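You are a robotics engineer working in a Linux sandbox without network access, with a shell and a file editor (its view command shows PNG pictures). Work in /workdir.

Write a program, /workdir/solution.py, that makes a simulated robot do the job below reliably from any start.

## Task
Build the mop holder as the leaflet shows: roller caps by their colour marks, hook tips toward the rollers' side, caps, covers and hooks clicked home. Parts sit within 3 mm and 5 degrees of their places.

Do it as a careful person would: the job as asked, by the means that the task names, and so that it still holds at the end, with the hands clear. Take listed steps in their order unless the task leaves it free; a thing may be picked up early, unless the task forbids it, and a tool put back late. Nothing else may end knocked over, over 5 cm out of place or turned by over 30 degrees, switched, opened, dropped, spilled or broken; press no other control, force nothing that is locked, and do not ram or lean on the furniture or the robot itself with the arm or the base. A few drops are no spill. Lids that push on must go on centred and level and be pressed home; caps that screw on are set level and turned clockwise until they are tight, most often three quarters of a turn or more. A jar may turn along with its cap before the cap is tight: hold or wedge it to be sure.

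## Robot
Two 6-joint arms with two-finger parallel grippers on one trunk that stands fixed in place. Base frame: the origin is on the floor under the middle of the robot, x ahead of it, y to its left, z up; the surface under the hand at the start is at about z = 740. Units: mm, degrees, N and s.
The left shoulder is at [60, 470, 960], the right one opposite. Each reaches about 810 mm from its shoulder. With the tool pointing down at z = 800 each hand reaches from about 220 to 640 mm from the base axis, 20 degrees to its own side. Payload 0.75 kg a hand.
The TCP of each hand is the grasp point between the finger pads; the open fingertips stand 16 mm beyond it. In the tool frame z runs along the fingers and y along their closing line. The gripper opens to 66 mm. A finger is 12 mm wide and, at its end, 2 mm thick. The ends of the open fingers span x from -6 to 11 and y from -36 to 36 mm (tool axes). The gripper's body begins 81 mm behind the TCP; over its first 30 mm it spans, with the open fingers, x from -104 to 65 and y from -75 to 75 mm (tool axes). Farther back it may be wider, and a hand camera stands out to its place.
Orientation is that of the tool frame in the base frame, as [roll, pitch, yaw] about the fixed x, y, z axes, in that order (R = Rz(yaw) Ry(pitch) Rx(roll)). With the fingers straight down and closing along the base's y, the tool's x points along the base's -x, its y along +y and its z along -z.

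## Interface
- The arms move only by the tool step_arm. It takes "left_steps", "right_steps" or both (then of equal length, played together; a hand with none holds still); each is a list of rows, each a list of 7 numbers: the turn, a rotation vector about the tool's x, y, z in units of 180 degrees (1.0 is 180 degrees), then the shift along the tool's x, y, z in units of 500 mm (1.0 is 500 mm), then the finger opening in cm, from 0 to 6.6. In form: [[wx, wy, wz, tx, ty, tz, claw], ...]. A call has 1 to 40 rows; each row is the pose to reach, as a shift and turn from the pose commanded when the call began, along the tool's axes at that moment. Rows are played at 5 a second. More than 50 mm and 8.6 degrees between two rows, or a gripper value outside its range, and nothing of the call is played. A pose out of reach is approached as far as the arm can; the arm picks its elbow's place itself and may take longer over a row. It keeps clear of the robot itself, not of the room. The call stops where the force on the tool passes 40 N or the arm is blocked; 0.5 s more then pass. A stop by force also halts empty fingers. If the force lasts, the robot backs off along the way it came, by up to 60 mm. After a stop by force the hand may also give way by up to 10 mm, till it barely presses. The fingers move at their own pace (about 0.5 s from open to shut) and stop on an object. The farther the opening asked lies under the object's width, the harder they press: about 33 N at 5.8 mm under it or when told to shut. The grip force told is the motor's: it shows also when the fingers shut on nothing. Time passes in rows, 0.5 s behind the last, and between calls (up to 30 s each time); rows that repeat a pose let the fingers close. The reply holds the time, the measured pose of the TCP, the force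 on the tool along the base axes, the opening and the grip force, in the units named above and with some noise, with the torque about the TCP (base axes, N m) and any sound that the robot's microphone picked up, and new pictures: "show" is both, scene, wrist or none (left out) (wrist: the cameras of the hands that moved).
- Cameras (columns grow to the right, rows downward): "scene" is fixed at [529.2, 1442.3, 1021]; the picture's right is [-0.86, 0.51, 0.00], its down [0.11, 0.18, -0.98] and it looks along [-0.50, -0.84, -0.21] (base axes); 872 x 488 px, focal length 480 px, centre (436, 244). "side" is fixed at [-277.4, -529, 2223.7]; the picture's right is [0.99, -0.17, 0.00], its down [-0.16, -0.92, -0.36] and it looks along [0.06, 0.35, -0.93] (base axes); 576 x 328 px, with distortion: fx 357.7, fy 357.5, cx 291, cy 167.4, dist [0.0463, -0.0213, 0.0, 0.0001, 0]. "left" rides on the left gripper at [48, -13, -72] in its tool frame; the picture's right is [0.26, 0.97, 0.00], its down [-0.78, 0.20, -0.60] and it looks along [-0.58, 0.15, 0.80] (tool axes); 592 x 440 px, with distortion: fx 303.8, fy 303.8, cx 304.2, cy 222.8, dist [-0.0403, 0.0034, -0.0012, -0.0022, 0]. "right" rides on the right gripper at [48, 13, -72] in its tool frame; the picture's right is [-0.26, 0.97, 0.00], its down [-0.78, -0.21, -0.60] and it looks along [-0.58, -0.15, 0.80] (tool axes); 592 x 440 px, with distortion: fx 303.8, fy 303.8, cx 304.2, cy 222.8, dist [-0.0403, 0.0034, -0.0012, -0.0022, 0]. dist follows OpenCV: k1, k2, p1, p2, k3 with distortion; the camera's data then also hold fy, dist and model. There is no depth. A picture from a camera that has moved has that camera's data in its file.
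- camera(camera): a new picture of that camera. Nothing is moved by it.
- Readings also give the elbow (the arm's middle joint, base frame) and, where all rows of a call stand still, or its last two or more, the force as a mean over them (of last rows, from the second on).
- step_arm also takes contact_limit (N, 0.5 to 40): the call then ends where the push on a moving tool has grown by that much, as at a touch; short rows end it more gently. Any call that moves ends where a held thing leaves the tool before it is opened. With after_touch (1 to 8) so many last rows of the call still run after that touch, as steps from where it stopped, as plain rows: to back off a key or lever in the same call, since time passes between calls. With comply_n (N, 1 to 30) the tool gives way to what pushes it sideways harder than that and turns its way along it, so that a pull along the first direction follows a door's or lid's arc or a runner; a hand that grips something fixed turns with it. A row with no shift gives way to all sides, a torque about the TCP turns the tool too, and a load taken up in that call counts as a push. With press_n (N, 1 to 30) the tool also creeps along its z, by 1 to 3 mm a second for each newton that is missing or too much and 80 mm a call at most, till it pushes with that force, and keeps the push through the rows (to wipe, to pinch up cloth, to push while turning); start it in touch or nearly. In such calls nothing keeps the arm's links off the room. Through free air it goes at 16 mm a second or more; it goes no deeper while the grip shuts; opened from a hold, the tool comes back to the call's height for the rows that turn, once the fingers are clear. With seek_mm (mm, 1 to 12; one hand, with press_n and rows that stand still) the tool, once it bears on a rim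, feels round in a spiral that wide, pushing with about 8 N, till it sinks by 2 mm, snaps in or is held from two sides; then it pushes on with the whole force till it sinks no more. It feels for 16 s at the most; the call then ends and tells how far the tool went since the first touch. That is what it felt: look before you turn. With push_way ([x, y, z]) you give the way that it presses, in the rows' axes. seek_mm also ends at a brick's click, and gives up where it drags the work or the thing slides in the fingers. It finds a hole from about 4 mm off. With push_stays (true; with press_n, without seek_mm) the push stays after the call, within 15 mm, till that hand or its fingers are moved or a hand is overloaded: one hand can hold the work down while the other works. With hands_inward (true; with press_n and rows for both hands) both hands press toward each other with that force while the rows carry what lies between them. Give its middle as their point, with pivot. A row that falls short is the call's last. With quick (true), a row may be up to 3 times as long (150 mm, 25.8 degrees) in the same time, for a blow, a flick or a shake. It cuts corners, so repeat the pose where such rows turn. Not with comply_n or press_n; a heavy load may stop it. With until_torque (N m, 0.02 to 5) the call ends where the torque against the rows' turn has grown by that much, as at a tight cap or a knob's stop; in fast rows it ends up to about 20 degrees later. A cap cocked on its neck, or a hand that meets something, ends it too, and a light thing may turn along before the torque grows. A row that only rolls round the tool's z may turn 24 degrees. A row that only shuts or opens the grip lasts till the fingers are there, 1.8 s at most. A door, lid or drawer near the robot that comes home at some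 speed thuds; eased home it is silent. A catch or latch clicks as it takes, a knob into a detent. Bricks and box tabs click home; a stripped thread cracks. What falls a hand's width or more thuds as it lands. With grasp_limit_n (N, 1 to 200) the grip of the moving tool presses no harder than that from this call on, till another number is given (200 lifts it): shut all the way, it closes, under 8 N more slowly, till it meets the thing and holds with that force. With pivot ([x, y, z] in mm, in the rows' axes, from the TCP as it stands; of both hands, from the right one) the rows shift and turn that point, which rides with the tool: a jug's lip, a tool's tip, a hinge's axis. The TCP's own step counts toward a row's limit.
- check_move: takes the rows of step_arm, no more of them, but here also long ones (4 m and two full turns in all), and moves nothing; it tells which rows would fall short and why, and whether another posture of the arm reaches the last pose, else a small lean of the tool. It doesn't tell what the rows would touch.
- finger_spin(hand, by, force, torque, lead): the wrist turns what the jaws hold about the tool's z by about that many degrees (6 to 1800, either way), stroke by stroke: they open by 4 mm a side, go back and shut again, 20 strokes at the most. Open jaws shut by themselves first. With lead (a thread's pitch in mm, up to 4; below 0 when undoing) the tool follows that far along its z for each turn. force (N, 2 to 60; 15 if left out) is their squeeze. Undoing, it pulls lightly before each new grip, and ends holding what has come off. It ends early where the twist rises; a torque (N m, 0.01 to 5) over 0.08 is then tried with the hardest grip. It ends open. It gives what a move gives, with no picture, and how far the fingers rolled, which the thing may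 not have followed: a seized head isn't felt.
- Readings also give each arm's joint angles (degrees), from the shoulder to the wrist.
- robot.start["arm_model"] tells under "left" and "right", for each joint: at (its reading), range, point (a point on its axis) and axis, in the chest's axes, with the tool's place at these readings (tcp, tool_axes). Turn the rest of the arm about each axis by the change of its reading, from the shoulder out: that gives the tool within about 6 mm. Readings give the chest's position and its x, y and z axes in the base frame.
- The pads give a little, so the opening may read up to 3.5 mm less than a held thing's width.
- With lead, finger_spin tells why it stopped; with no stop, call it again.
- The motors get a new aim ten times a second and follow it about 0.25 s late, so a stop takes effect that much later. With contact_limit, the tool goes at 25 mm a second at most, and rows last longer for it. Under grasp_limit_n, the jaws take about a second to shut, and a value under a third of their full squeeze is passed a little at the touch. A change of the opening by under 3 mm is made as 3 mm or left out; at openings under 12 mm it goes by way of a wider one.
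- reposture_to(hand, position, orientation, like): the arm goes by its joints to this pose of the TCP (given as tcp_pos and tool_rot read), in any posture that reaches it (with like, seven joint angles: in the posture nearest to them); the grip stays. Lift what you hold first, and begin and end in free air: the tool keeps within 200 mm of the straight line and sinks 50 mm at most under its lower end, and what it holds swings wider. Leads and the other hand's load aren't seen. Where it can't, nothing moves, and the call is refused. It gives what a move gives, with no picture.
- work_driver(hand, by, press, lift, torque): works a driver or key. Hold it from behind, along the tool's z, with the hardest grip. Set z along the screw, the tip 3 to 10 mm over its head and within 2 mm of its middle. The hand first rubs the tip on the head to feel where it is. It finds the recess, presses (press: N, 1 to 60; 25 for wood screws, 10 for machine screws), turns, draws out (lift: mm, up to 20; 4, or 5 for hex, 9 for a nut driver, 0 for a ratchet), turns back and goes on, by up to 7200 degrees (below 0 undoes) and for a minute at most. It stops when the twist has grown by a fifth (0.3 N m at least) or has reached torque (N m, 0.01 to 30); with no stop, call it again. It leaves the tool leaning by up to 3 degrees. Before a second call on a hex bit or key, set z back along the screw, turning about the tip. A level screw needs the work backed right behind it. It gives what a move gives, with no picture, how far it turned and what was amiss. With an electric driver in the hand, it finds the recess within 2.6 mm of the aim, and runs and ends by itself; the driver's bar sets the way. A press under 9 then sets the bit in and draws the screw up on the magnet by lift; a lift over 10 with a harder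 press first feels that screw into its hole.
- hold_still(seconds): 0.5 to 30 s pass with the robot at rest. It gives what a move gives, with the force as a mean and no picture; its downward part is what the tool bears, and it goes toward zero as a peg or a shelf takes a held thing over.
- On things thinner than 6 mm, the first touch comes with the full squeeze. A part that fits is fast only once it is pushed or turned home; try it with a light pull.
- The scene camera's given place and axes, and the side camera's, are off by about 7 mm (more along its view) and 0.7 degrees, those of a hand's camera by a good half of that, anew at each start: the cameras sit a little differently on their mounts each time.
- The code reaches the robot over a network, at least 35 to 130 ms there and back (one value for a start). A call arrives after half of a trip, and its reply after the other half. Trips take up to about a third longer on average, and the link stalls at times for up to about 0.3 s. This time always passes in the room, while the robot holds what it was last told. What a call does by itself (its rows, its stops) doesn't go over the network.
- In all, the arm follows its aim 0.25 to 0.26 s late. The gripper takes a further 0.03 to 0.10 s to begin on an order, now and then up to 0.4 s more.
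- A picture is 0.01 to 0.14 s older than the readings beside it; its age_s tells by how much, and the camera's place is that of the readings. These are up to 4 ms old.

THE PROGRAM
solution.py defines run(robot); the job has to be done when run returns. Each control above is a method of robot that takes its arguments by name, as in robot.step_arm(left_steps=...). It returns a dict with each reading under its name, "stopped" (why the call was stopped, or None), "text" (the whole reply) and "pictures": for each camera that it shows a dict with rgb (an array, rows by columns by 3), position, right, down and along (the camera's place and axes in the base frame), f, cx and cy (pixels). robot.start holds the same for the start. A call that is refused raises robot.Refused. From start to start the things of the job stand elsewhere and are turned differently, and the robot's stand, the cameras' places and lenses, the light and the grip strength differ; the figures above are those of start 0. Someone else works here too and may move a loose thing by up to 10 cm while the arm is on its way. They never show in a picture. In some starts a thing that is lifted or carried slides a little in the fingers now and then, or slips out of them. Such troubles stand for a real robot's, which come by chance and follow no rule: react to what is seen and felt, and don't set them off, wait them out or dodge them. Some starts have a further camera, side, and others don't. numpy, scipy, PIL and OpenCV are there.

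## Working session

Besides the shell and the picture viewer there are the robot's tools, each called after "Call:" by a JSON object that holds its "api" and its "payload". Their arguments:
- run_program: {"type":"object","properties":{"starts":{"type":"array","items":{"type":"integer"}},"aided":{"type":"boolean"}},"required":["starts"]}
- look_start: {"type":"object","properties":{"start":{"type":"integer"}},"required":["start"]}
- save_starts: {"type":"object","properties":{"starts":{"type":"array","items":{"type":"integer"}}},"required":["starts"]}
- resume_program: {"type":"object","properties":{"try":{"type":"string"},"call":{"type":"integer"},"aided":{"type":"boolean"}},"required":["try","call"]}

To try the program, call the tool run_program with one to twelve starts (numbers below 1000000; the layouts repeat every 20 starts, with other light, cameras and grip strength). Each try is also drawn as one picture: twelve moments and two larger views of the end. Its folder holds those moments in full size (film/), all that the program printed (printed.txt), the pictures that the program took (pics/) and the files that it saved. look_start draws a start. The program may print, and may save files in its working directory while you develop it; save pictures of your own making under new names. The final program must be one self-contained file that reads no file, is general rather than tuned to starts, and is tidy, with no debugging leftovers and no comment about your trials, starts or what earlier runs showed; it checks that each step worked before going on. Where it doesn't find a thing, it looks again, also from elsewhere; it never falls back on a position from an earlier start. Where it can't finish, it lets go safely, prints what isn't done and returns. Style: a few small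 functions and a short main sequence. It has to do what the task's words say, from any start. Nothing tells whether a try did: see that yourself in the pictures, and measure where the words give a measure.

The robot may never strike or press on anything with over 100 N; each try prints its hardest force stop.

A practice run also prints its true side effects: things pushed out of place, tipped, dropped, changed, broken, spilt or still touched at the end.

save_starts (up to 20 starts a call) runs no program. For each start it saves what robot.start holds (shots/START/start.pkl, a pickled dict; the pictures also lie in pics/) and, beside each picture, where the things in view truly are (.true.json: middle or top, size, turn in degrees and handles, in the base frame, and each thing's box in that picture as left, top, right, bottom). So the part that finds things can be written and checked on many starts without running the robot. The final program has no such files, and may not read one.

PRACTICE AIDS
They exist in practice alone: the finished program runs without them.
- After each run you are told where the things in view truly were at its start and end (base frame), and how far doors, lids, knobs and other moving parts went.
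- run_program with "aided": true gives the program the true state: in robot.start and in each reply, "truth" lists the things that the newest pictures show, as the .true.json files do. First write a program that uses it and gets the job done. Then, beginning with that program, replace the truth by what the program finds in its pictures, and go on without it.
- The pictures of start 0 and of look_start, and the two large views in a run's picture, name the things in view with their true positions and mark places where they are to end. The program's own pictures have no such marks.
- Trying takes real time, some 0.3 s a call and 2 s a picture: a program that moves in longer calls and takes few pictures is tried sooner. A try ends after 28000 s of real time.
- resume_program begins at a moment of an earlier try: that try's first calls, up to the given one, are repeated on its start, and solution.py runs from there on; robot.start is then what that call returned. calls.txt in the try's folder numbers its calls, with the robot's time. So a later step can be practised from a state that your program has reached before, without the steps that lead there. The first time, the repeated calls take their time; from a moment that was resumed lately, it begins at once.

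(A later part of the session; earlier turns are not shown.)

View /workdir/v/a.png

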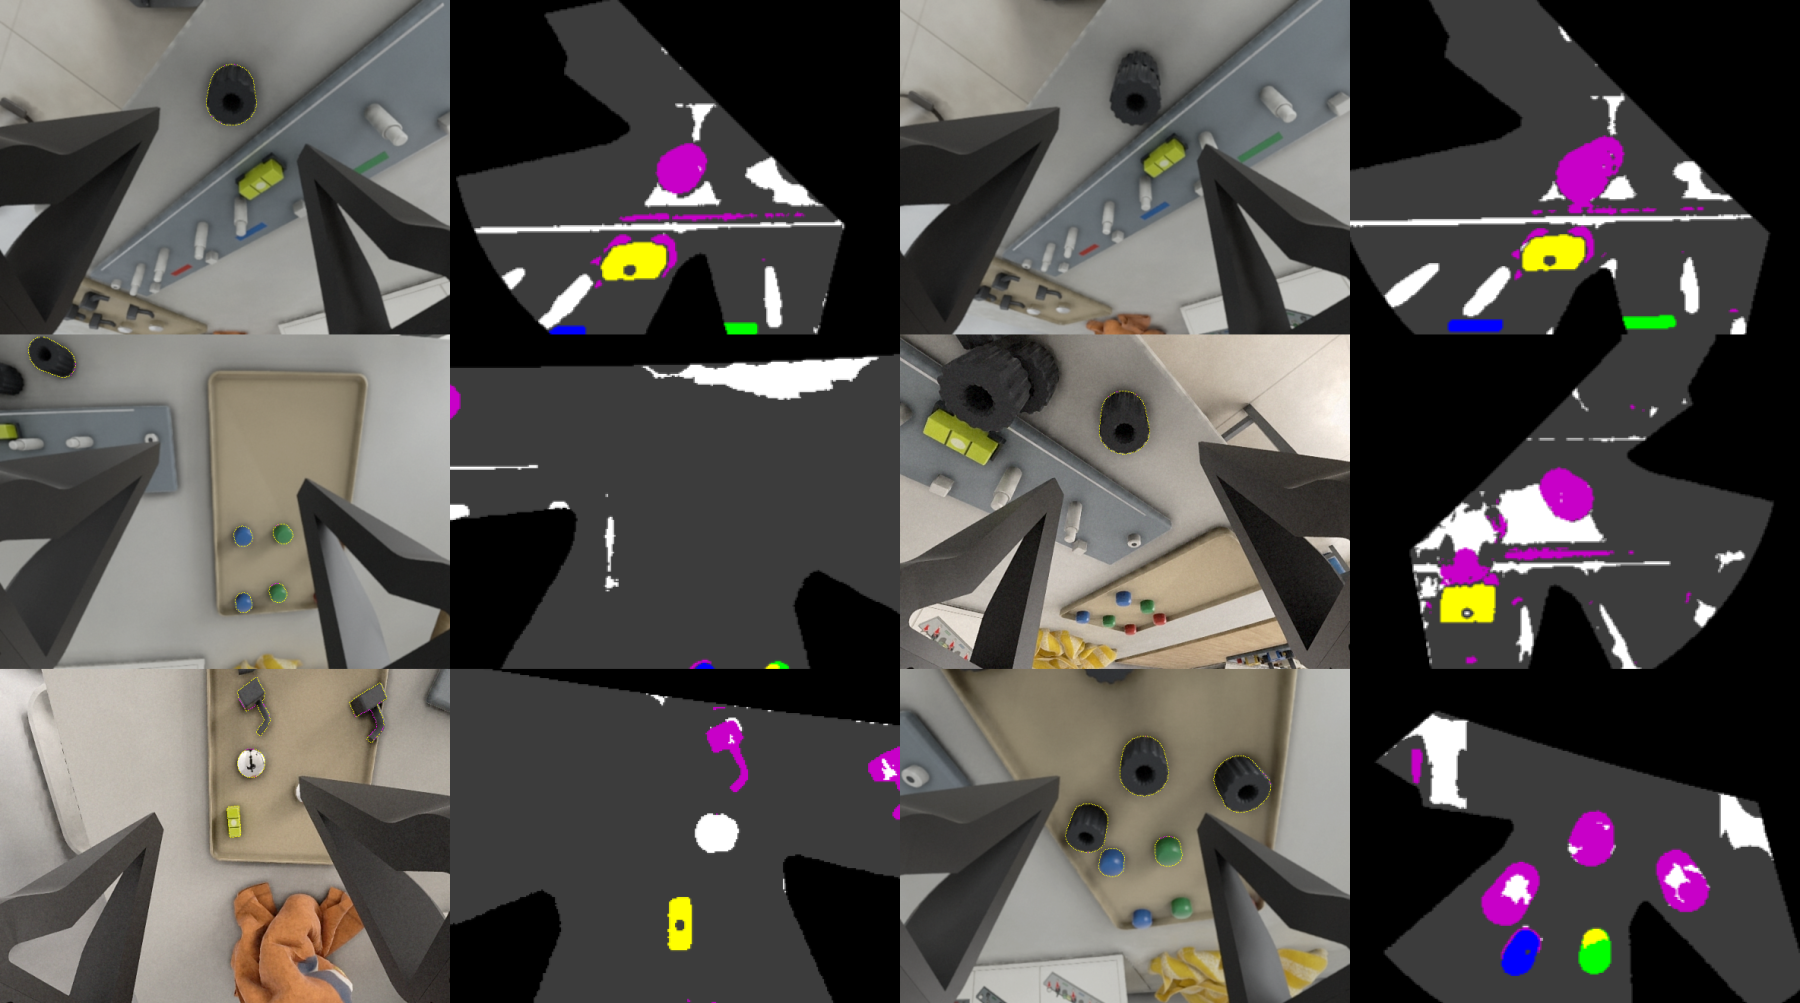

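```bash
cd /workdir && cat core.py
```

```text
from functools import lru_cache
from itertools import combinations, product

import cv2
import numpy as np
from numpy.linalg import inv, norm
from scipy.spatial.transform import Rotation
import sys; sys.path.insert(0, '/workdir'); from dbg import *  #D

# ---------------------------------------------------------------- geometry

TABLE, TRAY_FLOOR, PLATE_TOP = 740.0, 744.0, 752.0


def frame(rot=np.eye(3), pos=(0, 0, 0)):
    m = np.eye(4)
    m[:3, :3], m[:3, 3] = rot, pos
    return m


def shift(x, y, z):
    return frame(pos=(x, y, z))


def turn(axis, degrees):
    c, s = np.cos(np.radians(degrees)), np.sin(np.radians(degrees))
    i, j = (axis + 1) % 3, (axis + 2) % 3
    m = np.eye(4)
    m[i, i], m[i, j], m[j, i], m[j, j] = c, -s, s, c
    return m


def flat(x, y, z, yaw=0.0):
    return shift(x, y, z) @ turn(2, yaw)


def yaw_of(m):
    return np.degrees(np.arctan2(m[1, 0], m[0, 0]))


def wrap(degrees):
    return (degrees + 180) % 360 - 180


def twist(x):
    """The frame for a shift (mm) and a rotation vector (degrees)."""
    return frame(cv2.Rodrigues(np.radians(x[3:]))[0], x[:3])


def untwist(m):
    return np.r_[m[:3, 3], Rotation.from_matrix(m[:3, :3]).as_rotvec(degrees=True)]


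def apply(m, points):
    return np.asarray(points, float) @ m[:3, :3].T + m[:3, 3]


def spread(*sigmas):
    return np.diag(np.square(sigmas, dtype=float))


# ---------------------------------------------------------------- shapes
# A shape is a list of convex solids, each a look and its corner points.

BRIGHT, DARK = (.33, .34, .33), (-.33, -.34, -.33)
LOOKS = dict(white=[BRIGHT] * 2, black=[DARK] * 2, slate=[(-1.1, -.1, .85), (-.2, -.2, -.2)], red=[(1, -.5, -.5)] * 2,
             green=[(-1, 1, -.15)] * 2, blue=[(-.8, -.2, 1)] * 2, lime=[(.4, .6, -1)] * 2)


def lathe(u, v, *rings):
    a = np.linspace(0, 2 * np.pi, 28, endpoint=False)
    return np.vstack([np.c_[u + r * np.cos(a), v + r * np.sin(a), np.full(len(a), z)] for r, z in rings])


def block(u, v, *layers):
    return np.array([(u + i * a / 2, v + j * b / 2, z) for a, b, z in layers for i in (-1, 1) for j in (-1, 1)])


def moved(m, shape):
    return [(look, apply(m, points)) for look, points in shape]


AXLES = [(u, 12) for u in (-140, -90, -25, 25, 90, 140)]
STUDS = [(u, -28) for u in (-172.5, -57.5, 57.5, 172.5)]
BOSSES = [(-205, 12), (205, 12)]
CRADLE = (57.5, 24)
MARKS = dict(red=(-115, -28), blue=(0, -28), green=(115, -28))
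PLATE = ([(colour, block(*at, (36, 8, .1))) for colour, at in MARKS.items()]
         + [('white', block(0, 41.15, (390, 2, .1)))]
         + [('white', lathe(*at, (5.05, 0), (5.05, 23.9), (4.6, 24.4))) for at in AXLES]
         + [('white', lathe(*at, (3.55, 24.4), (3.55, 32.3), (2.85, 33))) for at in AXLES]
         + [('white', block(*at, (9.7, 9.7, 0), (9.7, 9.7, 9.5), (8.7, 8.7, 10))) for at in STUDS]
         + [('white', lathe(*at, (6, 0), (6, 7), (5.5, 7.5))) for at in BOSSES]
         + [('black', block(CRADLE[0] + u, CRADLE[1] + v, (a, b, 0), (a, b, 4))) for s in (-1, 1)
            for u, v, a, b in ((17.6 * s, 0, 2, 17.2), (14 * s, 7.6, 9, 2), (14 * s, -7.6, 9, 2))])



def stem():
    """The hook's bent stem, as short tubes between rings."""
    bends = [shift(0, 4.2, 30.5) @ turn(0, -angle) @ shift(0, -7.1, 0) for angle in (0, 36, 71.5)]
    rings = [apply(m, lathe(0, 0, (3.05, 0))) for m in [shift(0, -2.9, 14), *bends, bends[-1] @ shift(0, 0, 10.8)]]
    return [('slate', np.vstack(pair)) for pair in zip(rings, rings[1:])]


SHAPES = dict(
    roller=[('slate', lathe(0, 0, (13.87, 0), (13.87, 23.7)))],
    level=[('lime', block(0, 0, (31.6, 11.7, 0), (31.6, 11.7, 14.3)))],
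    hook=[('slate', block(0, 0, (20, 20, 0), (20.9, 20.9, .8), (20.9, 20.9, 14.3), (20, 20, 15.1)))] + stem(),
    cover=[('white', lathe(0, 0, (14.05, 10.9), (9.8, 13.8), (4.2, 16)))],
    **{colour: [(colour, lathe(0, 0, (10.4, 0), (10.85, 1), (10.85, 13.2), (9.6, 15.2)))] for colour in MARKS})

PAD_X, TIP_Z = 3.7, 17.0
FINGER = np.array([(8.7, .1, 17.1), (-1.3, .1, 17.1), (8.7, 1.9, 17.1), (-1.3, 1.9, 17.1),
                   (20, 4.4, -30), (-17.5, 4.4, -30), (18.3, 21.7, -30), (-17.5, 21.7, -30)])
KNUCKLE = np.array([(x, y, z) for x, z in ((19, -30), (33, -42), (36, -55), (-20, -30), (-20, -50))
                    for y in (3, 22)])


def fingers(opening, solid=FINGER):
    return [('black', (solid + [0, opening / 2, 0]) * [1, side, 1]) for side in (-1, 1)]


# ---------------------------------------------------------------- pictures

def colours(tint):
    """Masks for the colours, from the logarithms of red and of blue over green."""
    red, blue = tint[..., 0], tint[..., 1]
    return dict(red=(red > .45) & (blue > -red / 2), green=(red < -.3) & (blue < -.1), blue=blue - red > .55,
                lime=(blue < -.55) & (red < .04), khaki=(abs(blue + .26) < .15) & (abs(red - .09) < .1))


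class View:
    """One picture of a hand's camera."""

    def __init__(self, picture):
        self.rgb = picture['rgb']
        self.smooth = cv2.GaussianBlur(self.rgb.astype(np.float32), (0, 0), .7)
        self.tint = np.log((self.smooth[..., ::2] + 8) / (self.smooth[..., 1:2] + 8))
        self.f, self.centre = picture['f'], np.array([picture['cx'], picture['cy']])
        self.dist = np.array(picture.get('dist', np.zeros(5)))
        self.size = np.array(self.rgb.shape[1::-1])
        self.hidden = np.zeros(self.rgb.shape[:2], bool)

    def camera(self):
        return self.arm.pose(self.q) @ self.arm.mount

    def ground(self, uv, z):
        """The points at height z that these pixels show."""
        camera = self.camera()
        rays = self.ray(uv) @ camera[:3, :3].T
        return camera[:3, 3] + rays * (z - camera[2, 3]) / np.minimum(rays[..., 2:], -.05)

    def patches(self, mask, z):
        """The patches of a mask as rectangles on a level plane: middle, length, width and heading."""
        for contour in cv2.findContours(mask.astype(np.uint8), cv2.RETR_EXTERNAL, cv2.CHAIN_APPROX_SIMPLE)[0]:
            if cv2.contourArea(contour) > 20:
                middle, (a, b), angle = cv2.minAreaRect(self.ground(contour[:, 0], z)[:, :2].astype(np.float32))
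                yield np.array(middle), max(a, b), min(a, b), angle + 90 * (a < b)

    def pixels(self, n):
        x, y = n[..., 0], n[..., 1]
        k1, k2, p1, p2 = self.dist[:4]
        r = x * x + y * y
        k = 1 + k1 * r + k2 * r * r
        return np.stack([x * k + 2 * p1 * x * y + p2 * (r + 2 * x * x),
                         y * k + p1 * (r + 2 * y * y) + 2 * p2 * x * y], -1) * self.f + self.centre

    def project(self, points):
        return self.pixels(np.clip(points[..., :2] / np.maximum(points[..., 2:], 1), -2.5, 2.5))

    def ray(self, uv):
        n = aim = (np.asarray(uv, float) - self.centre) / self.f
        for _ in range(5):
            n = n + aim - (self.pixels(n) - self.centre) / self.f
        return np.concatenate([n, np.ones_like(n[..., :1])], -1)

    def cover(self, pose, shape, margin=0):
        """The pixels that a shape takes up, given its pose in the camera's frame."""
        mask = np.zeros(self.hidden.shape, np.uint8)
        for _, points in shape:
            rim = self.rim(pose, points, 8)
            if rim is not None and len(rim[0]) > 2:
                polygon = [np.round(rim[1]).astype(np.int32)]
                cv2.fillPoly(mask, polygon, 1)
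                if margin:
                    cv2.polylines(mask, polygon, True, 1, 2 * margin)
        return mask > 0

    def rim(self, pose, points, step):
        """Samples of a convex solid's outline: its points, their pixels and outward normals."""
        seen = apply(pose, points)
        if seen[:, 2].min() < 3:
            return None
        n = seen[:, :2] / seen[:, 2:]
        if (n.min(0) > (1.15, .85)).any() or (n.max(0) < (-1.15, -.85)).any():
            return None
        a = cv2.convexHull(n.astype(np.float32), returnPoints=False)[:, 0]
        b = np.roll(a, -1)
        edge = n[b] - n[a]
        length = norm(edge, axis=1) + 1e-9
        ends = np.r_[0, np.cumsum(length)]
        s = np.arange(step / 2, ends[-1] * self.f, step) / self.f
        k = np.searchsorted(ends, s) - 1
        t = ((s - ends[k]) / length[k])[:, None]
        a, b = a[k], b[k]
        w = t / seen[b, 2:] / (t / seen[b, 2:] + (1 - t) / seen[a, 2:])
        return (points[a] * (1 - w) + points[b] * w, self.pixels(np.clip(n[a] + edge[k] * t, -1.3, 1.3)),
                edge[k, ::-1] * [1, -1] / length[k, None])

    def outline(self, pose, shape, hidden, step=4):
        """The outline samples of a shape that can be seen, with the colour weights of their edges."""
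        rims = [(look, rim) for look, points in shape
                if (rim := self.rim(pose, points, step)) is not None and len(rim[0]) > 2]
        out = [(np.zeros((0, 3)), np.zeros((0, 2)), np.zeros((0, 2)), np.zeros((0, 2, 3)))]
        owners = np.zeros(hidden.shape, np.uint8)
        polygons = [[np.round(rim[1]).astype(np.int32)] for _, rim in rims]
        first, last = owners, owners.copy()
        for k in range(len(rims)):
            cv2.fillPoly(last, polygons[k], k + 1)
            cv2.fillPoly(first, polygons[-1 - k], len(rims) - k)
        for k, (look, (points, uv, normal)) in enumerate(rims):
            if look is None:
                continue
            ok = (uv > 3).all(1) & (uv < self.size - 4).all(1)
            for reach in (0, 2):
                x, y = np.clip(np.round(uv + reach * normal).astype(int), 0, self.size - 1).T
                ok &= ~hidden[y, x] & ((last[y, x] == 0) | (last[y, x] == k + 1) & (first[y, x] == k + 1))
            out.append((points[ok], uv[ok], normal[ok], np.tile(LOOKS[look], (ok.sum(), 1, 1))))
        return [np.concatenate(column) for column in zip(*out)]

    def edges(self, uv, normal, weights, reach):
        """For each sample, how far outward the best edge lies and how strong it is."""
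        s = np.arange(-reach - 1, reach + 1.01, .5)
        at = (uv[:, None] + normal[:, None] * s[None, :, None]).astype(np.float32)
        line = cv2.remap(self.smooth, at[..., 0], at[..., 1], cv2.INTER_LINEAR, borderMode=cv2.BORDER_REPLICATE)
        fall, s = np.einsum('ijk,ilk->ijl', line[:, :-2] - line[:, 2:], weights).max(2), s[1:-1]
        k = np.argmax((fall * np.exp(-.5 * (s / reach) ** 2))[:, 1:-1], 1) + 1
        a, b, c = (fall[np.arange(len(k)), k + i] for i in (-1, 0, 1))
        return s[k] + .5 * np.clip(.5 * (a - c) / np.minimum(a - 2 * b + c, -1e-3), -1, 1), b

    def fit(self, pose, shape, cov, reaches=(12, 8, 5, 3, 2), hidden=None, step=4):
        """Draws a shape's outline onto the picture's edges, from a pose known as well as cov says."""
        hidden = self.hidden if hidden is None else hidden
        fit, prior = Fit(pose), inv(cov)
        for reach in reaches:
            points, uv, normal, weights = self.outline(fit.pose, shape, hidden, step)
            if len(uv) < 8:
                return Fit(pose)
            gap, strength = self.edges(uv, normal, weights, reach)
            seen = apply(fit.pose, points)
            slope = np.c_[normal, -(normal * seen[:, :2]).sum(1) / seen[:, 2]] * self.f / seen[:, 2:]
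            slope = slope @ fit.pose[:3, :3]
            jac = np.c_[slope, np.radians(np.cross(points, slope))]
            so_far, x = untwist(inv(pose) @ fit.pose), np.zeros(6)
            for width in reach * np.array([1, .7, .5, .35, .3, .3]):
                trust = np.clip(strength / 5, 0, 1) ** 2 / (1 + ((gap - jac @ x) / width) ** 2) ** 2
                fit.info = jac.T @ (jac * trust[:, None])
                x = np.linalg.solve(fit.info + prior, jac.T @ (trust * gap) - prior @ so_far)
            fit.pose = fit.pose @ twist(x)
            good = (strength > 2.5) & (abs(gap - jac @ x) < np.hypot(1.1, .55 * self.f / seen[:, 2]))
            fit.hits, fit.share = good.sum(), good.mean()
            fit.dbg = (uv, normal, gap - jac @ x, strength, good)  #D
        return fit


class Fit:
    """A fitted pose, the information on it, and the number and share of outline samples that met an edge."""

    def __init__(self, pose):
        self.pose, self.info, self.hits, self.share = pose, np.zeros((6, 6)), 0, 0.0


# ---------------------------------------------------------------- kinematics

SHOULDERS = dict(left=np.array([60, 470, 960.]), right=np.array([60, -470, 960.]))
JOINT_AXES = (2, 1, 1, 2, 1, 2)
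LINKS = [shift(0, 0, 0), shift(59.5, 0, 300), shift(0, 0, 200), shift(0, 0, 100), shift(0, 0, 199.8), shift(0, 0, 0)]
STIFFNESS = np.array([3.6, 3.6, 3.6, 2.3, 2.3, 1])
LOWEST, HIGHEST = np.array([-120, -60, 30, -120, 15, -170]), np.array([120, 67, 165, 120, 120, 170])


def forward(side, q):
    m = shift(*SHOULDERS[side])
    for axis, angle, link in zip(JOINT_AXES, q, LINKS):
        m = m @ turn(axis, angle) @ link
    return m


def inverse(side, m):
    wrist = m[:3, 3] - 199.8 * m[:3, 2] - SHOULDERS[side]
    upper, crank = np.hypot(59.5, 300), np.arctan2(59.5, 300)
    bend = np.arccos(np.clip((wrist @ wrist - upper ** 2 - 300 ** 2) / (600 * upper), -1, 1))
    lift = np.arctan2(norm(wrist[:2]), wrist[2]) - np.arctan2(300 * np.sin(bend), upper + 300 * np.cos(bend))
    q = np.degrees([np.arctan2(wrist[1], wrist[0]), lift - crank, bend + crank])
    w = (turn(2, q[0]) @ turn(1, q[1] + q[2]))[:3, :3].T @ m[:3, :3]
    return np.r_[q, np.degrees([np.arctan2(w[1, 2], w[0, 2]), np.arccos(np.clip(w[2, 2], -1, 1)),
                                np.arctan2(w[2, 1], -w[2, 0])])]


def hand_at(point, yaw, lean=0.0):
    """The hand's pose with the middle of its fingertips at a point; it leans toward the heading yaw."""
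    return flat(*point, yaw) @ turn(1, 180 - lean) @ shift(-PAD_X, 0, -TIP_Z)


def tip(hand):
    return apply(hand, (PAD_X, 0, TIP_Z))


def above(pose, mm):
    return shift(0, 0, mm) @ pose


def jacobian(side, q):
    """The TCP's shift (mm) and turn (degrees) for a degree of each joint."""
    m = forward(side, q)
    steps = np.array([untwist(inv(m) @ forward(side, q + .01 * unit)) / .01 for unit in np.eye(6)])
    return (steps.reshape(6, 2, 3) @ m[:3, :3].T).reshape(6, 6).T


def dead_band(q):
    """How far each joint rests beyond its command after a rising and after a falling move."""
    reach = 306 * np.sin(np.radians(q[1] + 11.2)) + 300 * np.sin(np.radians(q[1] + q[2]))
    return (np.array([-.15, reach / 1150, -.15, -.15, -.15, -.2]),
            np.array([.15, .63 + reach / 240, .55, .15, .25, .2]))


def between(a, b, step=20):
    """Poses along the straight way from a to b, without a."""
    way = untwist(inv(a) @ b)
    n = int(max(norm(way[:3]) / step, norm(way[3:]) / 7)) + 1
    return [a @ twist(way * k / n) for k in range(1, n + 1)]


class Arm:
    """One arm, moved in true coordinates: its joint errors, camera mount and friction are allowed for."""

    ERRORS = [1, 1, 1, 2, 2, 2] + [.2, .2, .2, .5, .5, .3] + [.7, .7, .7, .3, .3, .3] + [2]

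    def __init__(self, robot, side):
        self.robot, self.side, self.claw, self.clicks = robot, side, 66.0, 0
        self.sign = np.sign(SHOULDERS[side][1])
        self.errors = np.zeros(len(self.ERRORS))
        self.note(robot.start)
        self.command, self.bias = self.read.copy(), np.zeros(6)
        picture = robot.start['pictures'][side]
        given = frame(np.c_[picture['right'], picture['down'], picture['along']], picture['position'])
        self.mount = twist(untwist(inv(self.read) @ given))
        self.cast = np.median(View(picture).tint, (0, 1))

    def note(self, reply):
        self.reply, self.width = reply, reply[self.side + '_gripper_width']
        self.clicks += 'snap' in str(reply.get('heard'))
        if reply.get('heard'): say('   heard', reply['heard'])  #D
        rot = Rotation.from_euler('xyz', reply[self.side + '_tool_rot'], degrees=True)
        self.read = frame(rot.as_matrix(), reply[self.side + '_tcp_pos'])
        self.q = inverse(self.side, self.read)

    def joint_errors(self, q, errors):
        return errors[:6] + errors[6:12] * np.sin(np.radians(q - [0, 35, 80, 0, 60, 0]))

    def pose(self, q=None, errors=None):
        """Where the hand truly is at these joint readings."""
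        q, errors = self.q if q is None else q, self.errors if errors is None else errors
        return shift(0, 0, errors[18]) @ forward(self.side, q + self.joint_errors(q, errors)) @ twist(errors[12:18])

    def joints(self, pose):
        """The joint readings at which the hand truly has this pose."""
        true = inverse(self.side, shift(0, 0, -self.errors[18]) @ pose @ inv(twist(self.errors[12:18])))
        return true - self.joint_errors(true - self.errors[:6], self.errors)

    def play(self, commands, claw=None, **options):
        """Sends commanded poses as rows, forty to a call."""
        self.claw = self.claw if claw is None else float(np.clip(claw, 0, 66))
        poses = []
        for command in commands:
            poses += between((poses or [self.command])[-1], command, 46)
        for k in range(0, len(poses), 40):
            steps = [untwist(inv(self.command) @ pose) for pose in poses[k:k + 40]]
            rows = [[*(s[3:] / 180), *(s[:3] / 500), self.claw / 10] for s in steps]
            self.note(self.robot.step_arm(**{self.side + '_steps': rows}, **options))
            self.command = poses[k:k + 40][-1]
            if self.reply['stopped']:
                say('STOPPED', self.side, self.reply['stopped'], tip(self.pose()))  #D
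                self.resync()
                return False
        return True

    def resync(self):
        """Gives the arm an absolute command, so that the steps that follow start from a known one."""
        self.command = forward(self.side, self.q - np.mean(dead_band(self.q), 0) - self.bias)
        angles = Rotation.from_matrix(self.command[:3, :3]).as_euler('xyz', degrees=True)
        self.note(self.robot.reposture_to(hand=self.side, position=self.command[:3, 3].tolist(),
                                          orientation=angles.tolist(), like=self.reply[self.side + '_joint angles']))

    def room(self, pose):
        """By how many degrees the joints stay within their useful range at this pose."""
        q = self.joints(pose)
        return min((q - LOWEST).min(), (HIGHEST - q).min())

    def follow(self, path, claw=None, **options):
        """Leads the joints along a path of readings, each commanded to the edge of its dead band."""
        commands, last, sense = [], self.q, np.zeros(6)
        lag = self.q - inverse(self.side, self.command) - self.bias
        for q in path:
            rising, falling = dead_band(q)
            moves = abs(q - last) > .015
            sense = np.where(moves, np.sign(q - last), sense)
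            lag = np.where(sense > 0, rising, np.where(sense < 0, falling, lag))
            commands.append(forward(self.side, q - lag - self.bias))
            last = np.where(moves, q, last)
        before = self.q
        if not self.play(commands, claw, **options):
            return False
        went = (sense != 0) & (abs(self.q - before) > .15)
        self.bias = np.clip(self.bias + went * .5 * np.clip(self.q - path[-1], -1, 1), -2, 2)
        return True

    def glide(self, goal, step=20, claw=None):
        """Moves the hand along a straight line."""
        return self.go(between(self.pose(), goal, step), claw)

    def arc(self, a, b):
        """Poses from a to b for long ways: the fingertips go straight, and the hand turns as the joints do."""
        qa, qb = self.joints(a), self.joints(b)
        n = int(max(norm(tip(b) - tip(a)) / 35, norm((qb - qa)[3:] - [0, 0, (qb - qa)[0]]) / 6.5, 1)) + 1
        poses = [self.pose(qa + (qb - qa) * k / n) for k in range(n + 1)]
        return [shift(*tip(a) + (tip(b) - tip(a)) * k / n - tip(pose)) @ pose for k, pose in enumerate(poses)]

    def go(self, poses, claw=None):
        return self.follow([self.joints(pose) for pose in poses], claw)

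    def settle(self, goal, side=.4, height=1.5, angle=.8, point=(PAD_X, 0, TIP_Z), tries=8):
        """Corrects the hand till the given point of it and its attitude are within these limits."""
        def miss(q):
            pose = self.pose(q)
            rot = Rotation.from_matrix(goal[:3, :3] @ pose[:3, :3].T).as_rotvec(degrees=True)
            return np.r_[apply(goal, point) - apply(pose, point), rot] / [side, side, height, angle, angle, angle]
        for n in range(tries):
            e = miss(self.q)
            if max(norm(e[:2]), abs(e[2]), norm(e[3:])) < 1:
                self.n = n  #D
                return True
            jac = np.array([(e - miss(self.q + .01 * unit)) / .01 for unit in np.eye(6)]).T
            step = np.linalg.solve(jac.T @ jac + np.diag([3, 3, 1, .1, .1, .1]) * min(1, 4 / norm(e) ** 2), jac.T @ e)
            self.follow([self.q + step / max(1, abs(step).max() / 3)])
        self.n = tries  #D
        return False

    def push(self, goal, force, rows=4):
        """Commands a pose and, beyond it, the give of each joint under a downward force at the fingertips."""
        q = self.joints(goal)
        arm = goal[:3, :3] @ [PAD_X, 0, TIP_Z]
        jac = jacobian(self.side, q)
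        torque = -force * (np.degrees(jac[2]) + np.cross(jac[3:].T, arm)[:, 2]) / 1000
        rising, falling = dead_band(q)
        lag = (rising + falling) / 2 + (rising - falling) / 2 * np.clip(torque * 3, -1, 1)
        start, end = inverse(self.side, self.command), q - lag - self.bias + torque / STIFFNESS
        return self.play([forward(self.side, start + (end - start) * min(k / rows, 1)) for k in range(1, rows + 2)])

    def grip(self, opening):
        self.play([self.command] * 2, opening)
        return self.width

    def look(self):
        return self.view(self.robot.camera(camera=self.side)['pictures'][self.side])

    def view(self, picture):
        view = View(picture)
        view.q, view.arm, view.opening = self.q, self, self.width
        view.hidden = view.cover(inv(self.mount), fingers(self.width) + fingers(self.width, KNUCKLE), 4)
        return view

    def sight(self, point, distance, yaw, lean):
        """A pose from which the camera sees a point, leaning as little beyond lean as the reach allows."""
        for lean in range(lean, 60, 5):
            hand = hand_at((0, 0, 0), yaw, lean)
            hand = shift(*(point - apply(hand @ self.mount, (0, -.22 * distance, distance)))) @ hand
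            if self.room(hand) > 4:
                return hand

    def heading(self, point):
        x, y = point[:2] - SHOULDERS[self.side][:2]
        return np.degrees(np.arctan2(y, x))

    def find_mount(self, view):
        """Finds the camera's place on the hand from the outline of the open fingertips."""
        hand = inv(self.mount)
        far = np.ones(view.hidden.shape, np.uint8)
        for tip in view.project(apply(hand, [(PAD_X, y * view.opening / 2, TIP_Z) for y in (-1, 1)])):
            cv2.circle(far, tuple(tip.astype(int)), 120, 0, -1)
        fit = view.fit(hand, fingers(view.opening), spread(5, 5, 5, .15, .15, .15),
                       (36, 36, 28, 20, 14, 9, 6, 4, 3, 2), far > 0, 3)
        say(self.side, 'mount', '%.2f' % fit.share, inv(fit.pose)[:3, 3])  #D
        if fit.share > .75:
            self.mount = inv(fit.pose)
        return fit.share > .75


class Tracker:
    """What is known of the plate's place and, from every sight of it, of both arms' errors."""

    def __init__(self, robot):
        self.arms = [Arm(robot, side) for side in SHOULDERS]
        self.state = np.zeros(2 * len(Arm.ERRORS) + 3)
        self.cov = spread(*Arm.ERRORS, *Arm.ERRORS, 50, 50, 10)
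        self.placed = []

    def plate(self, state=None):
        x, y, yaw = (self.state if state is None else state)[-3:]
        return flat(x, y, PLATE_TOP, yaw)

    def errors_of(self, arm, state):
        return np.split(state[:-3], 2)[self.arms.index(arm)]

    def doubt_plate(self, mm):
        self.cov[-3:, -3:] += spread(mm, mm, mm / 4)

    def fit_plate(self, view, state, cov, reaches):
        def expected(s):
            return inv(view.arm.pose(view.q, self.errors_of(view.arm, s)) @ view.arm.mount) @ self.plate(s)
        pose = expected(state)
        jac = np.array([untwist(inv(pose) @ expected(state + .01 * unit)) / .01 for unit in np.eye(len(state))]).T
        doubt = jac @ cov @ jac.T + spread(.3, .3, .3, .08, .08, .08)
        fit = view.fit(pose, PLATE + self.placed, doubt, reaches)
        gain = cov @ jac.T @ inv(doubt)
        fit.innov = untwist(inv(pose) @ fit.pose)
        fit.state = state + gain @ fit.innov
        fit.cov = cov - gain @ (doubt - inv(inv(doubt) + fit.info / 2)) @ gain.T
        return fit

    def see_plate(self, view, reaches=(24, 16, 10, 6, 4, 3, 2)):
        """Fits the plate where it is thought to be, or else where its colour marks suggest."""
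        fit = self.fit_plate(view, self.state, self.cov, reaches)
        if fit.share < .7:
            cov = self.cov + spread(*np.zeros(len(self.state) - 3), 20, 20, 5)
            fit = max([fit] + [self.fit_plate(view, np.r_[self.state[:-3], place], cov, (14, 10, 6, 4, 3, 2))
                               for place in plate_guesses(view)], key=lambda fit: fit.hits * fit.share)
        self.last = fit; note(view, fit)  #D
        if fit.share < .6 or fit.hits < 60:
            return None
        self.state, self.cov = fit.state, (fit.cov + fit.cov.T) / 2
        for arm in self.arms:
            arm.errors = self.errors_of(arm, self.state)
        return view.camera() @ fit.pose


def plate_guesses(view):
    """Places of the plate (x, y, yaw) that agree with two of its colour marks."""
    masks = colours(view.tint - view.arm.cast)
    marks = [(np.array(MARKS[colour]), middle) for colour in MARKS
             for middle, length, width, _ in view.patches(masks[colour] & ~view.hidden, PLATE_TOP)
             if 24 < length < 48 and 3 < width < 14]
    for (a, p), (b, q) in combinations(marks, 2):
        if .8 * norm(b - a) < norm(q - p) < 1.2 * norm(b - a):
            yaw = np.degrees(np.arctan2(*(q - p)[::-1]))
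            yield [*((p + q) / 2 - turn(2, yaw)[:2, :2] @ (a + b) / 2), yaw]
```

```bash
cd /workdir && cat find.py && cat build.py
```

```text
from core import *  #X

# ---------------------------------------------------------------- finding loose parts

CORNER, CELLS = np.array([180, -680]), (600, 1320)
GRID = np.stack(np.meshgrid(*map(np.arange, CELLS), indexing='ij'), -1) + CORNER
SIGHT = 754.0


def paint(image, points, value, corner=CORNER):
    """Fills the convex hull of table points in a map of one pixel a millimetre."""
    hull = cv2.convexHull(np.round((points[:, :2] - corner)[:, ::-1] * 8).astype(np.int32))
    return cv2.fillConvexPoly(image, hull, value, shift=3)


def upright(pose):
    return pose[2, 2] > .9


def square(size):
    return np.ones((size, size), np.uint8)


def disc(size):
    return cv2.getStructuringElement(cv2.MORPH_ELLIPSE, (size, size))


class Plan:
    """A picture laid flat on the table, one pixel a millimetre, with a mask for each look."""

    def __init__(self, view):
        self.view, self.camera = view, view.camera()
        self.tried = []  #D
        uv = view.project(apply(inv(self.camera), np.dstack([GRID, np.full(CELLS, SIGHT)])[::4, ::4] + [1.5, 1.5, 0]))
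        uv = cv2.resize(uv.astype(np.float32), CELLS[::-1])
        self.seen = cv2.remap(np.uint8(~view.hidden), uv, None, cv2.INTER_NEAREST) > 0
        self.seen &= norm(GRID - self.camera[:2, 3], axis=2) < 1.5 * (self.camera[2, 3] - SIGHT)
        rgb = cv2.remap(view.smooth, uv, None, cv2.INTER_LINEAR) + 8
        tint = np.log(rgb[..., ::2] / rgb[..., 1:2]) - view.arm.cast
        self.masks, cool, grey = colours(tint), cv2.blur(tint[..., 1] - tint[..., 0], (3, 3)), rgb.mean(2) * self.seen
        light = cv2.morphologyEx(cv2.morphologyEx(rgb.mean(2), cv2.MORPH_OPEN, square(13)) * self.seen, cv2.MORPH_CLOSE, square(41))
        halfway = np.clip(cv2.morphologyEx(cool, cv2.MORPH_OPEN, square(41)) / 2 + .09, -.08, .2)
        shade = grey / (light + 1)
        self.masks['slate'] = (cool - halfway > (shade - .6) / 2.5) & (shade < .8) & (cool < .45) & (tint[..., 0] > -.2)
        grey = cv2.morphologyEx(grey, cv2.MORPH_CLOSE, disc(9)) + 300 * ~self.seen
        self.masks['white'] = (grey > 1.15 * cv2.morphologyEx(grey, cv2.MORPH_OPEN, disc(33))) & (abs(cool) < .14)

    def shadow(self, points):
        """Where points show in the plan."""
        eye = self.camera[:3, 3]
        return eye + (points - eye) * (SIGHT - eye[2]) / np.minimum(points[:, 2:] - eye[2], -1)

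    def draw(self, image, pose, shape, value, corner=CORNER):
        for _, points in shape:
            paint(image, self.shadow(apply(pose, points)), value, corner)
        return image

    def shows(self, part):
        """The share of a part that is in view."""
        return self.seen[self.draw(np.zeros(CELLS, np.uint8), part.pose, HULLS[part.kind], 1) > 0].mean()

    def match(self, mask, cell, kind, floor):
        """The resting poses of a kind that best cover the mask near a cell."""
        patch = cv2.getRectSubPix(mask, (141, 141), tuple(map(float, cell[::-1])))
        middle = GRID[cell]
        for rest in RESTS[kind]:
            scored = []
            for yaw in YAWS.get(kind, [0]):
                pose = flat(*middle, floor, yaw) @ rest
                pose = shift(*middle - self.shadow(apply(pose, [(0, 0, 8)]))[0, :2], 0) @ pose
                template = self.draw(np.zeros((121, 121), np.float32), pose, SHAPES[kind], 1, middle - 60)
                _, score, _, at = cv2.minMaxLoc(cv2.matchTemplate(patch, template, cv2.TM_CCORR))
                scored.append((score, shift(at[1] - 10, at[0] - 10, 0) @ pose))
            yield from (pose for _, pose in sorted(scored, key=lambda pair: -pair[0])[:5 if upright(rest) else 2])

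    def trace(self, mask, kind, pose):
        """Fits a part's outline from a rough pose, and scores how well it covers the mask."""
        level = np.kron(np.eye(2), pose[:3, :3])
        cov = level.T @ spread(2, 2, 1, .3, .3, 8 * (kind in YAWS) + .1) @ level
        fit = self.view.fit(inv(self.camera) @ pose, SHAPES[kind], cov, (4, 3, 2, 2), step=2)
        part = Part(kind, self.camera @ fit.pose)
        inside = mask[self.draw(np.zeros(CELLS, np.uint8), part.pose, SHAPES[kind], 1) > 0]
        part.fit, part.fill, part.score = fit, inside.mean(), inside.sum() * (.5 + fit.share)
        return part

    def parts(self, floor):
        """The parts that rest where the floor's height is known."""
        found, strays = [], []
        for look in dict.fromkeys(shape[0][0] for shape in SHAPES.values()):
            mask = self.seen * (np.clip(3 * cv2.blur(np.float32(self.masks[look]), (5, 5)), 0, 1) * 2 - 1)
            left = np.float32(self.masks[look] & self.seen)
            for _ in range(30):
                fill = cv2.blur(cv2.blur(left, (11, 11)), (7, 7)) * (floor > 0)
                cell = np.unravel_index(fill.argmax(), CELLS)
                if fill[cell] < .7:
                    break
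                cv2.circle(left, tuple(map(int, cell[::-1])), 12, 0, -1)
                part = max((self.trace(mask, kind, pose) for kind in SHAPES if SHAPES[kind][0][0] == look
                            for pose in self.match(mask, cell, kind, floor[cell])), key=lambda part: part.score)
                self.tried.append(part)  #D
                if part.fit.share > .6 and part.fill > .5 and part.fit.share + part.fill > 1.4:
                    found.append(part)
                    self.draw(left, part.pose, SHAPES[part.kind], 0)
                    self.draw(mask, part.pose, SHAPES[part.kind], -1)
                elif look != 'white' and fill[cell] > .85:
                    strays.append(Part('stray', shift(*GRID[cell], floor[cell])))
        return found + [stray for stray in strays if all(norm(stray.middle() - part.middle()) > 18 for part in found)]


class Part:
    def __init__(self, kind, pose):
        self.kind, self.pose = kind, pose
        self.fit, self.fill = Fit(pose), 0  #D

    def middle(self):
        return apply(self.pose, (0, 0, 8))


HULLS = dict(SHAPES, cover=[('white', lathe(0, 0, (14, 0), (14, 11), (9.8, 13.8), (4.2, 16)))],
             stray=[(None, lathe(0, 0, (12, 0), (12, 28)))])
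RESTS = {kind: [np.eye(4)] for kind in SHAPES}
RESTS['hook'] += [shift(0, 0, 10.45) @ turn(1, 90) @ turn(2, angle) for angle in (0, 90, 180, 270)]
YAWS = dict(hook=range(0, 360, 15), level=range(0, 180, 15))


def find_tray(plan):
    """The pose of the khaki tray in a plan."""
    mask = cv2.morphologyEx(np.uint8(plan.masks['khaki'] & plan.seen), cv2.MORPH_OPEN, disc(5))
    for contour in cv2.findContours(mask, cv2.RETR_EXTERNAL, cv2.CHAIN_APPROX_SIMPLE)[0]:
        middle, size, angle = cv2.minAreaRect(np.float32(contour[:, 0, ::-1] + CORNER))
        if abs(max(size) - 300) < 25 and abs(min(size) - 168) < 20:
            return flat(*middle, TABLE, (angle + 90 * (size[0] < size[1]) + 90) % 180 - 90)
import sys,re
final=len(sys.argv)>1
out=[]
for f in ('core.py','find.py','job.py'):
    L=[l for l in open(f).read().split('\n') if not l.endswith('#X') and not (final and l.endswith('#D'))]
    out.append('\n'.join(L).strip('\n'))
open('solution.py','w').write('\n\n\n'.join(out)+'\n')
compile(open('solution.py').read(),'solution.py','exec')
```

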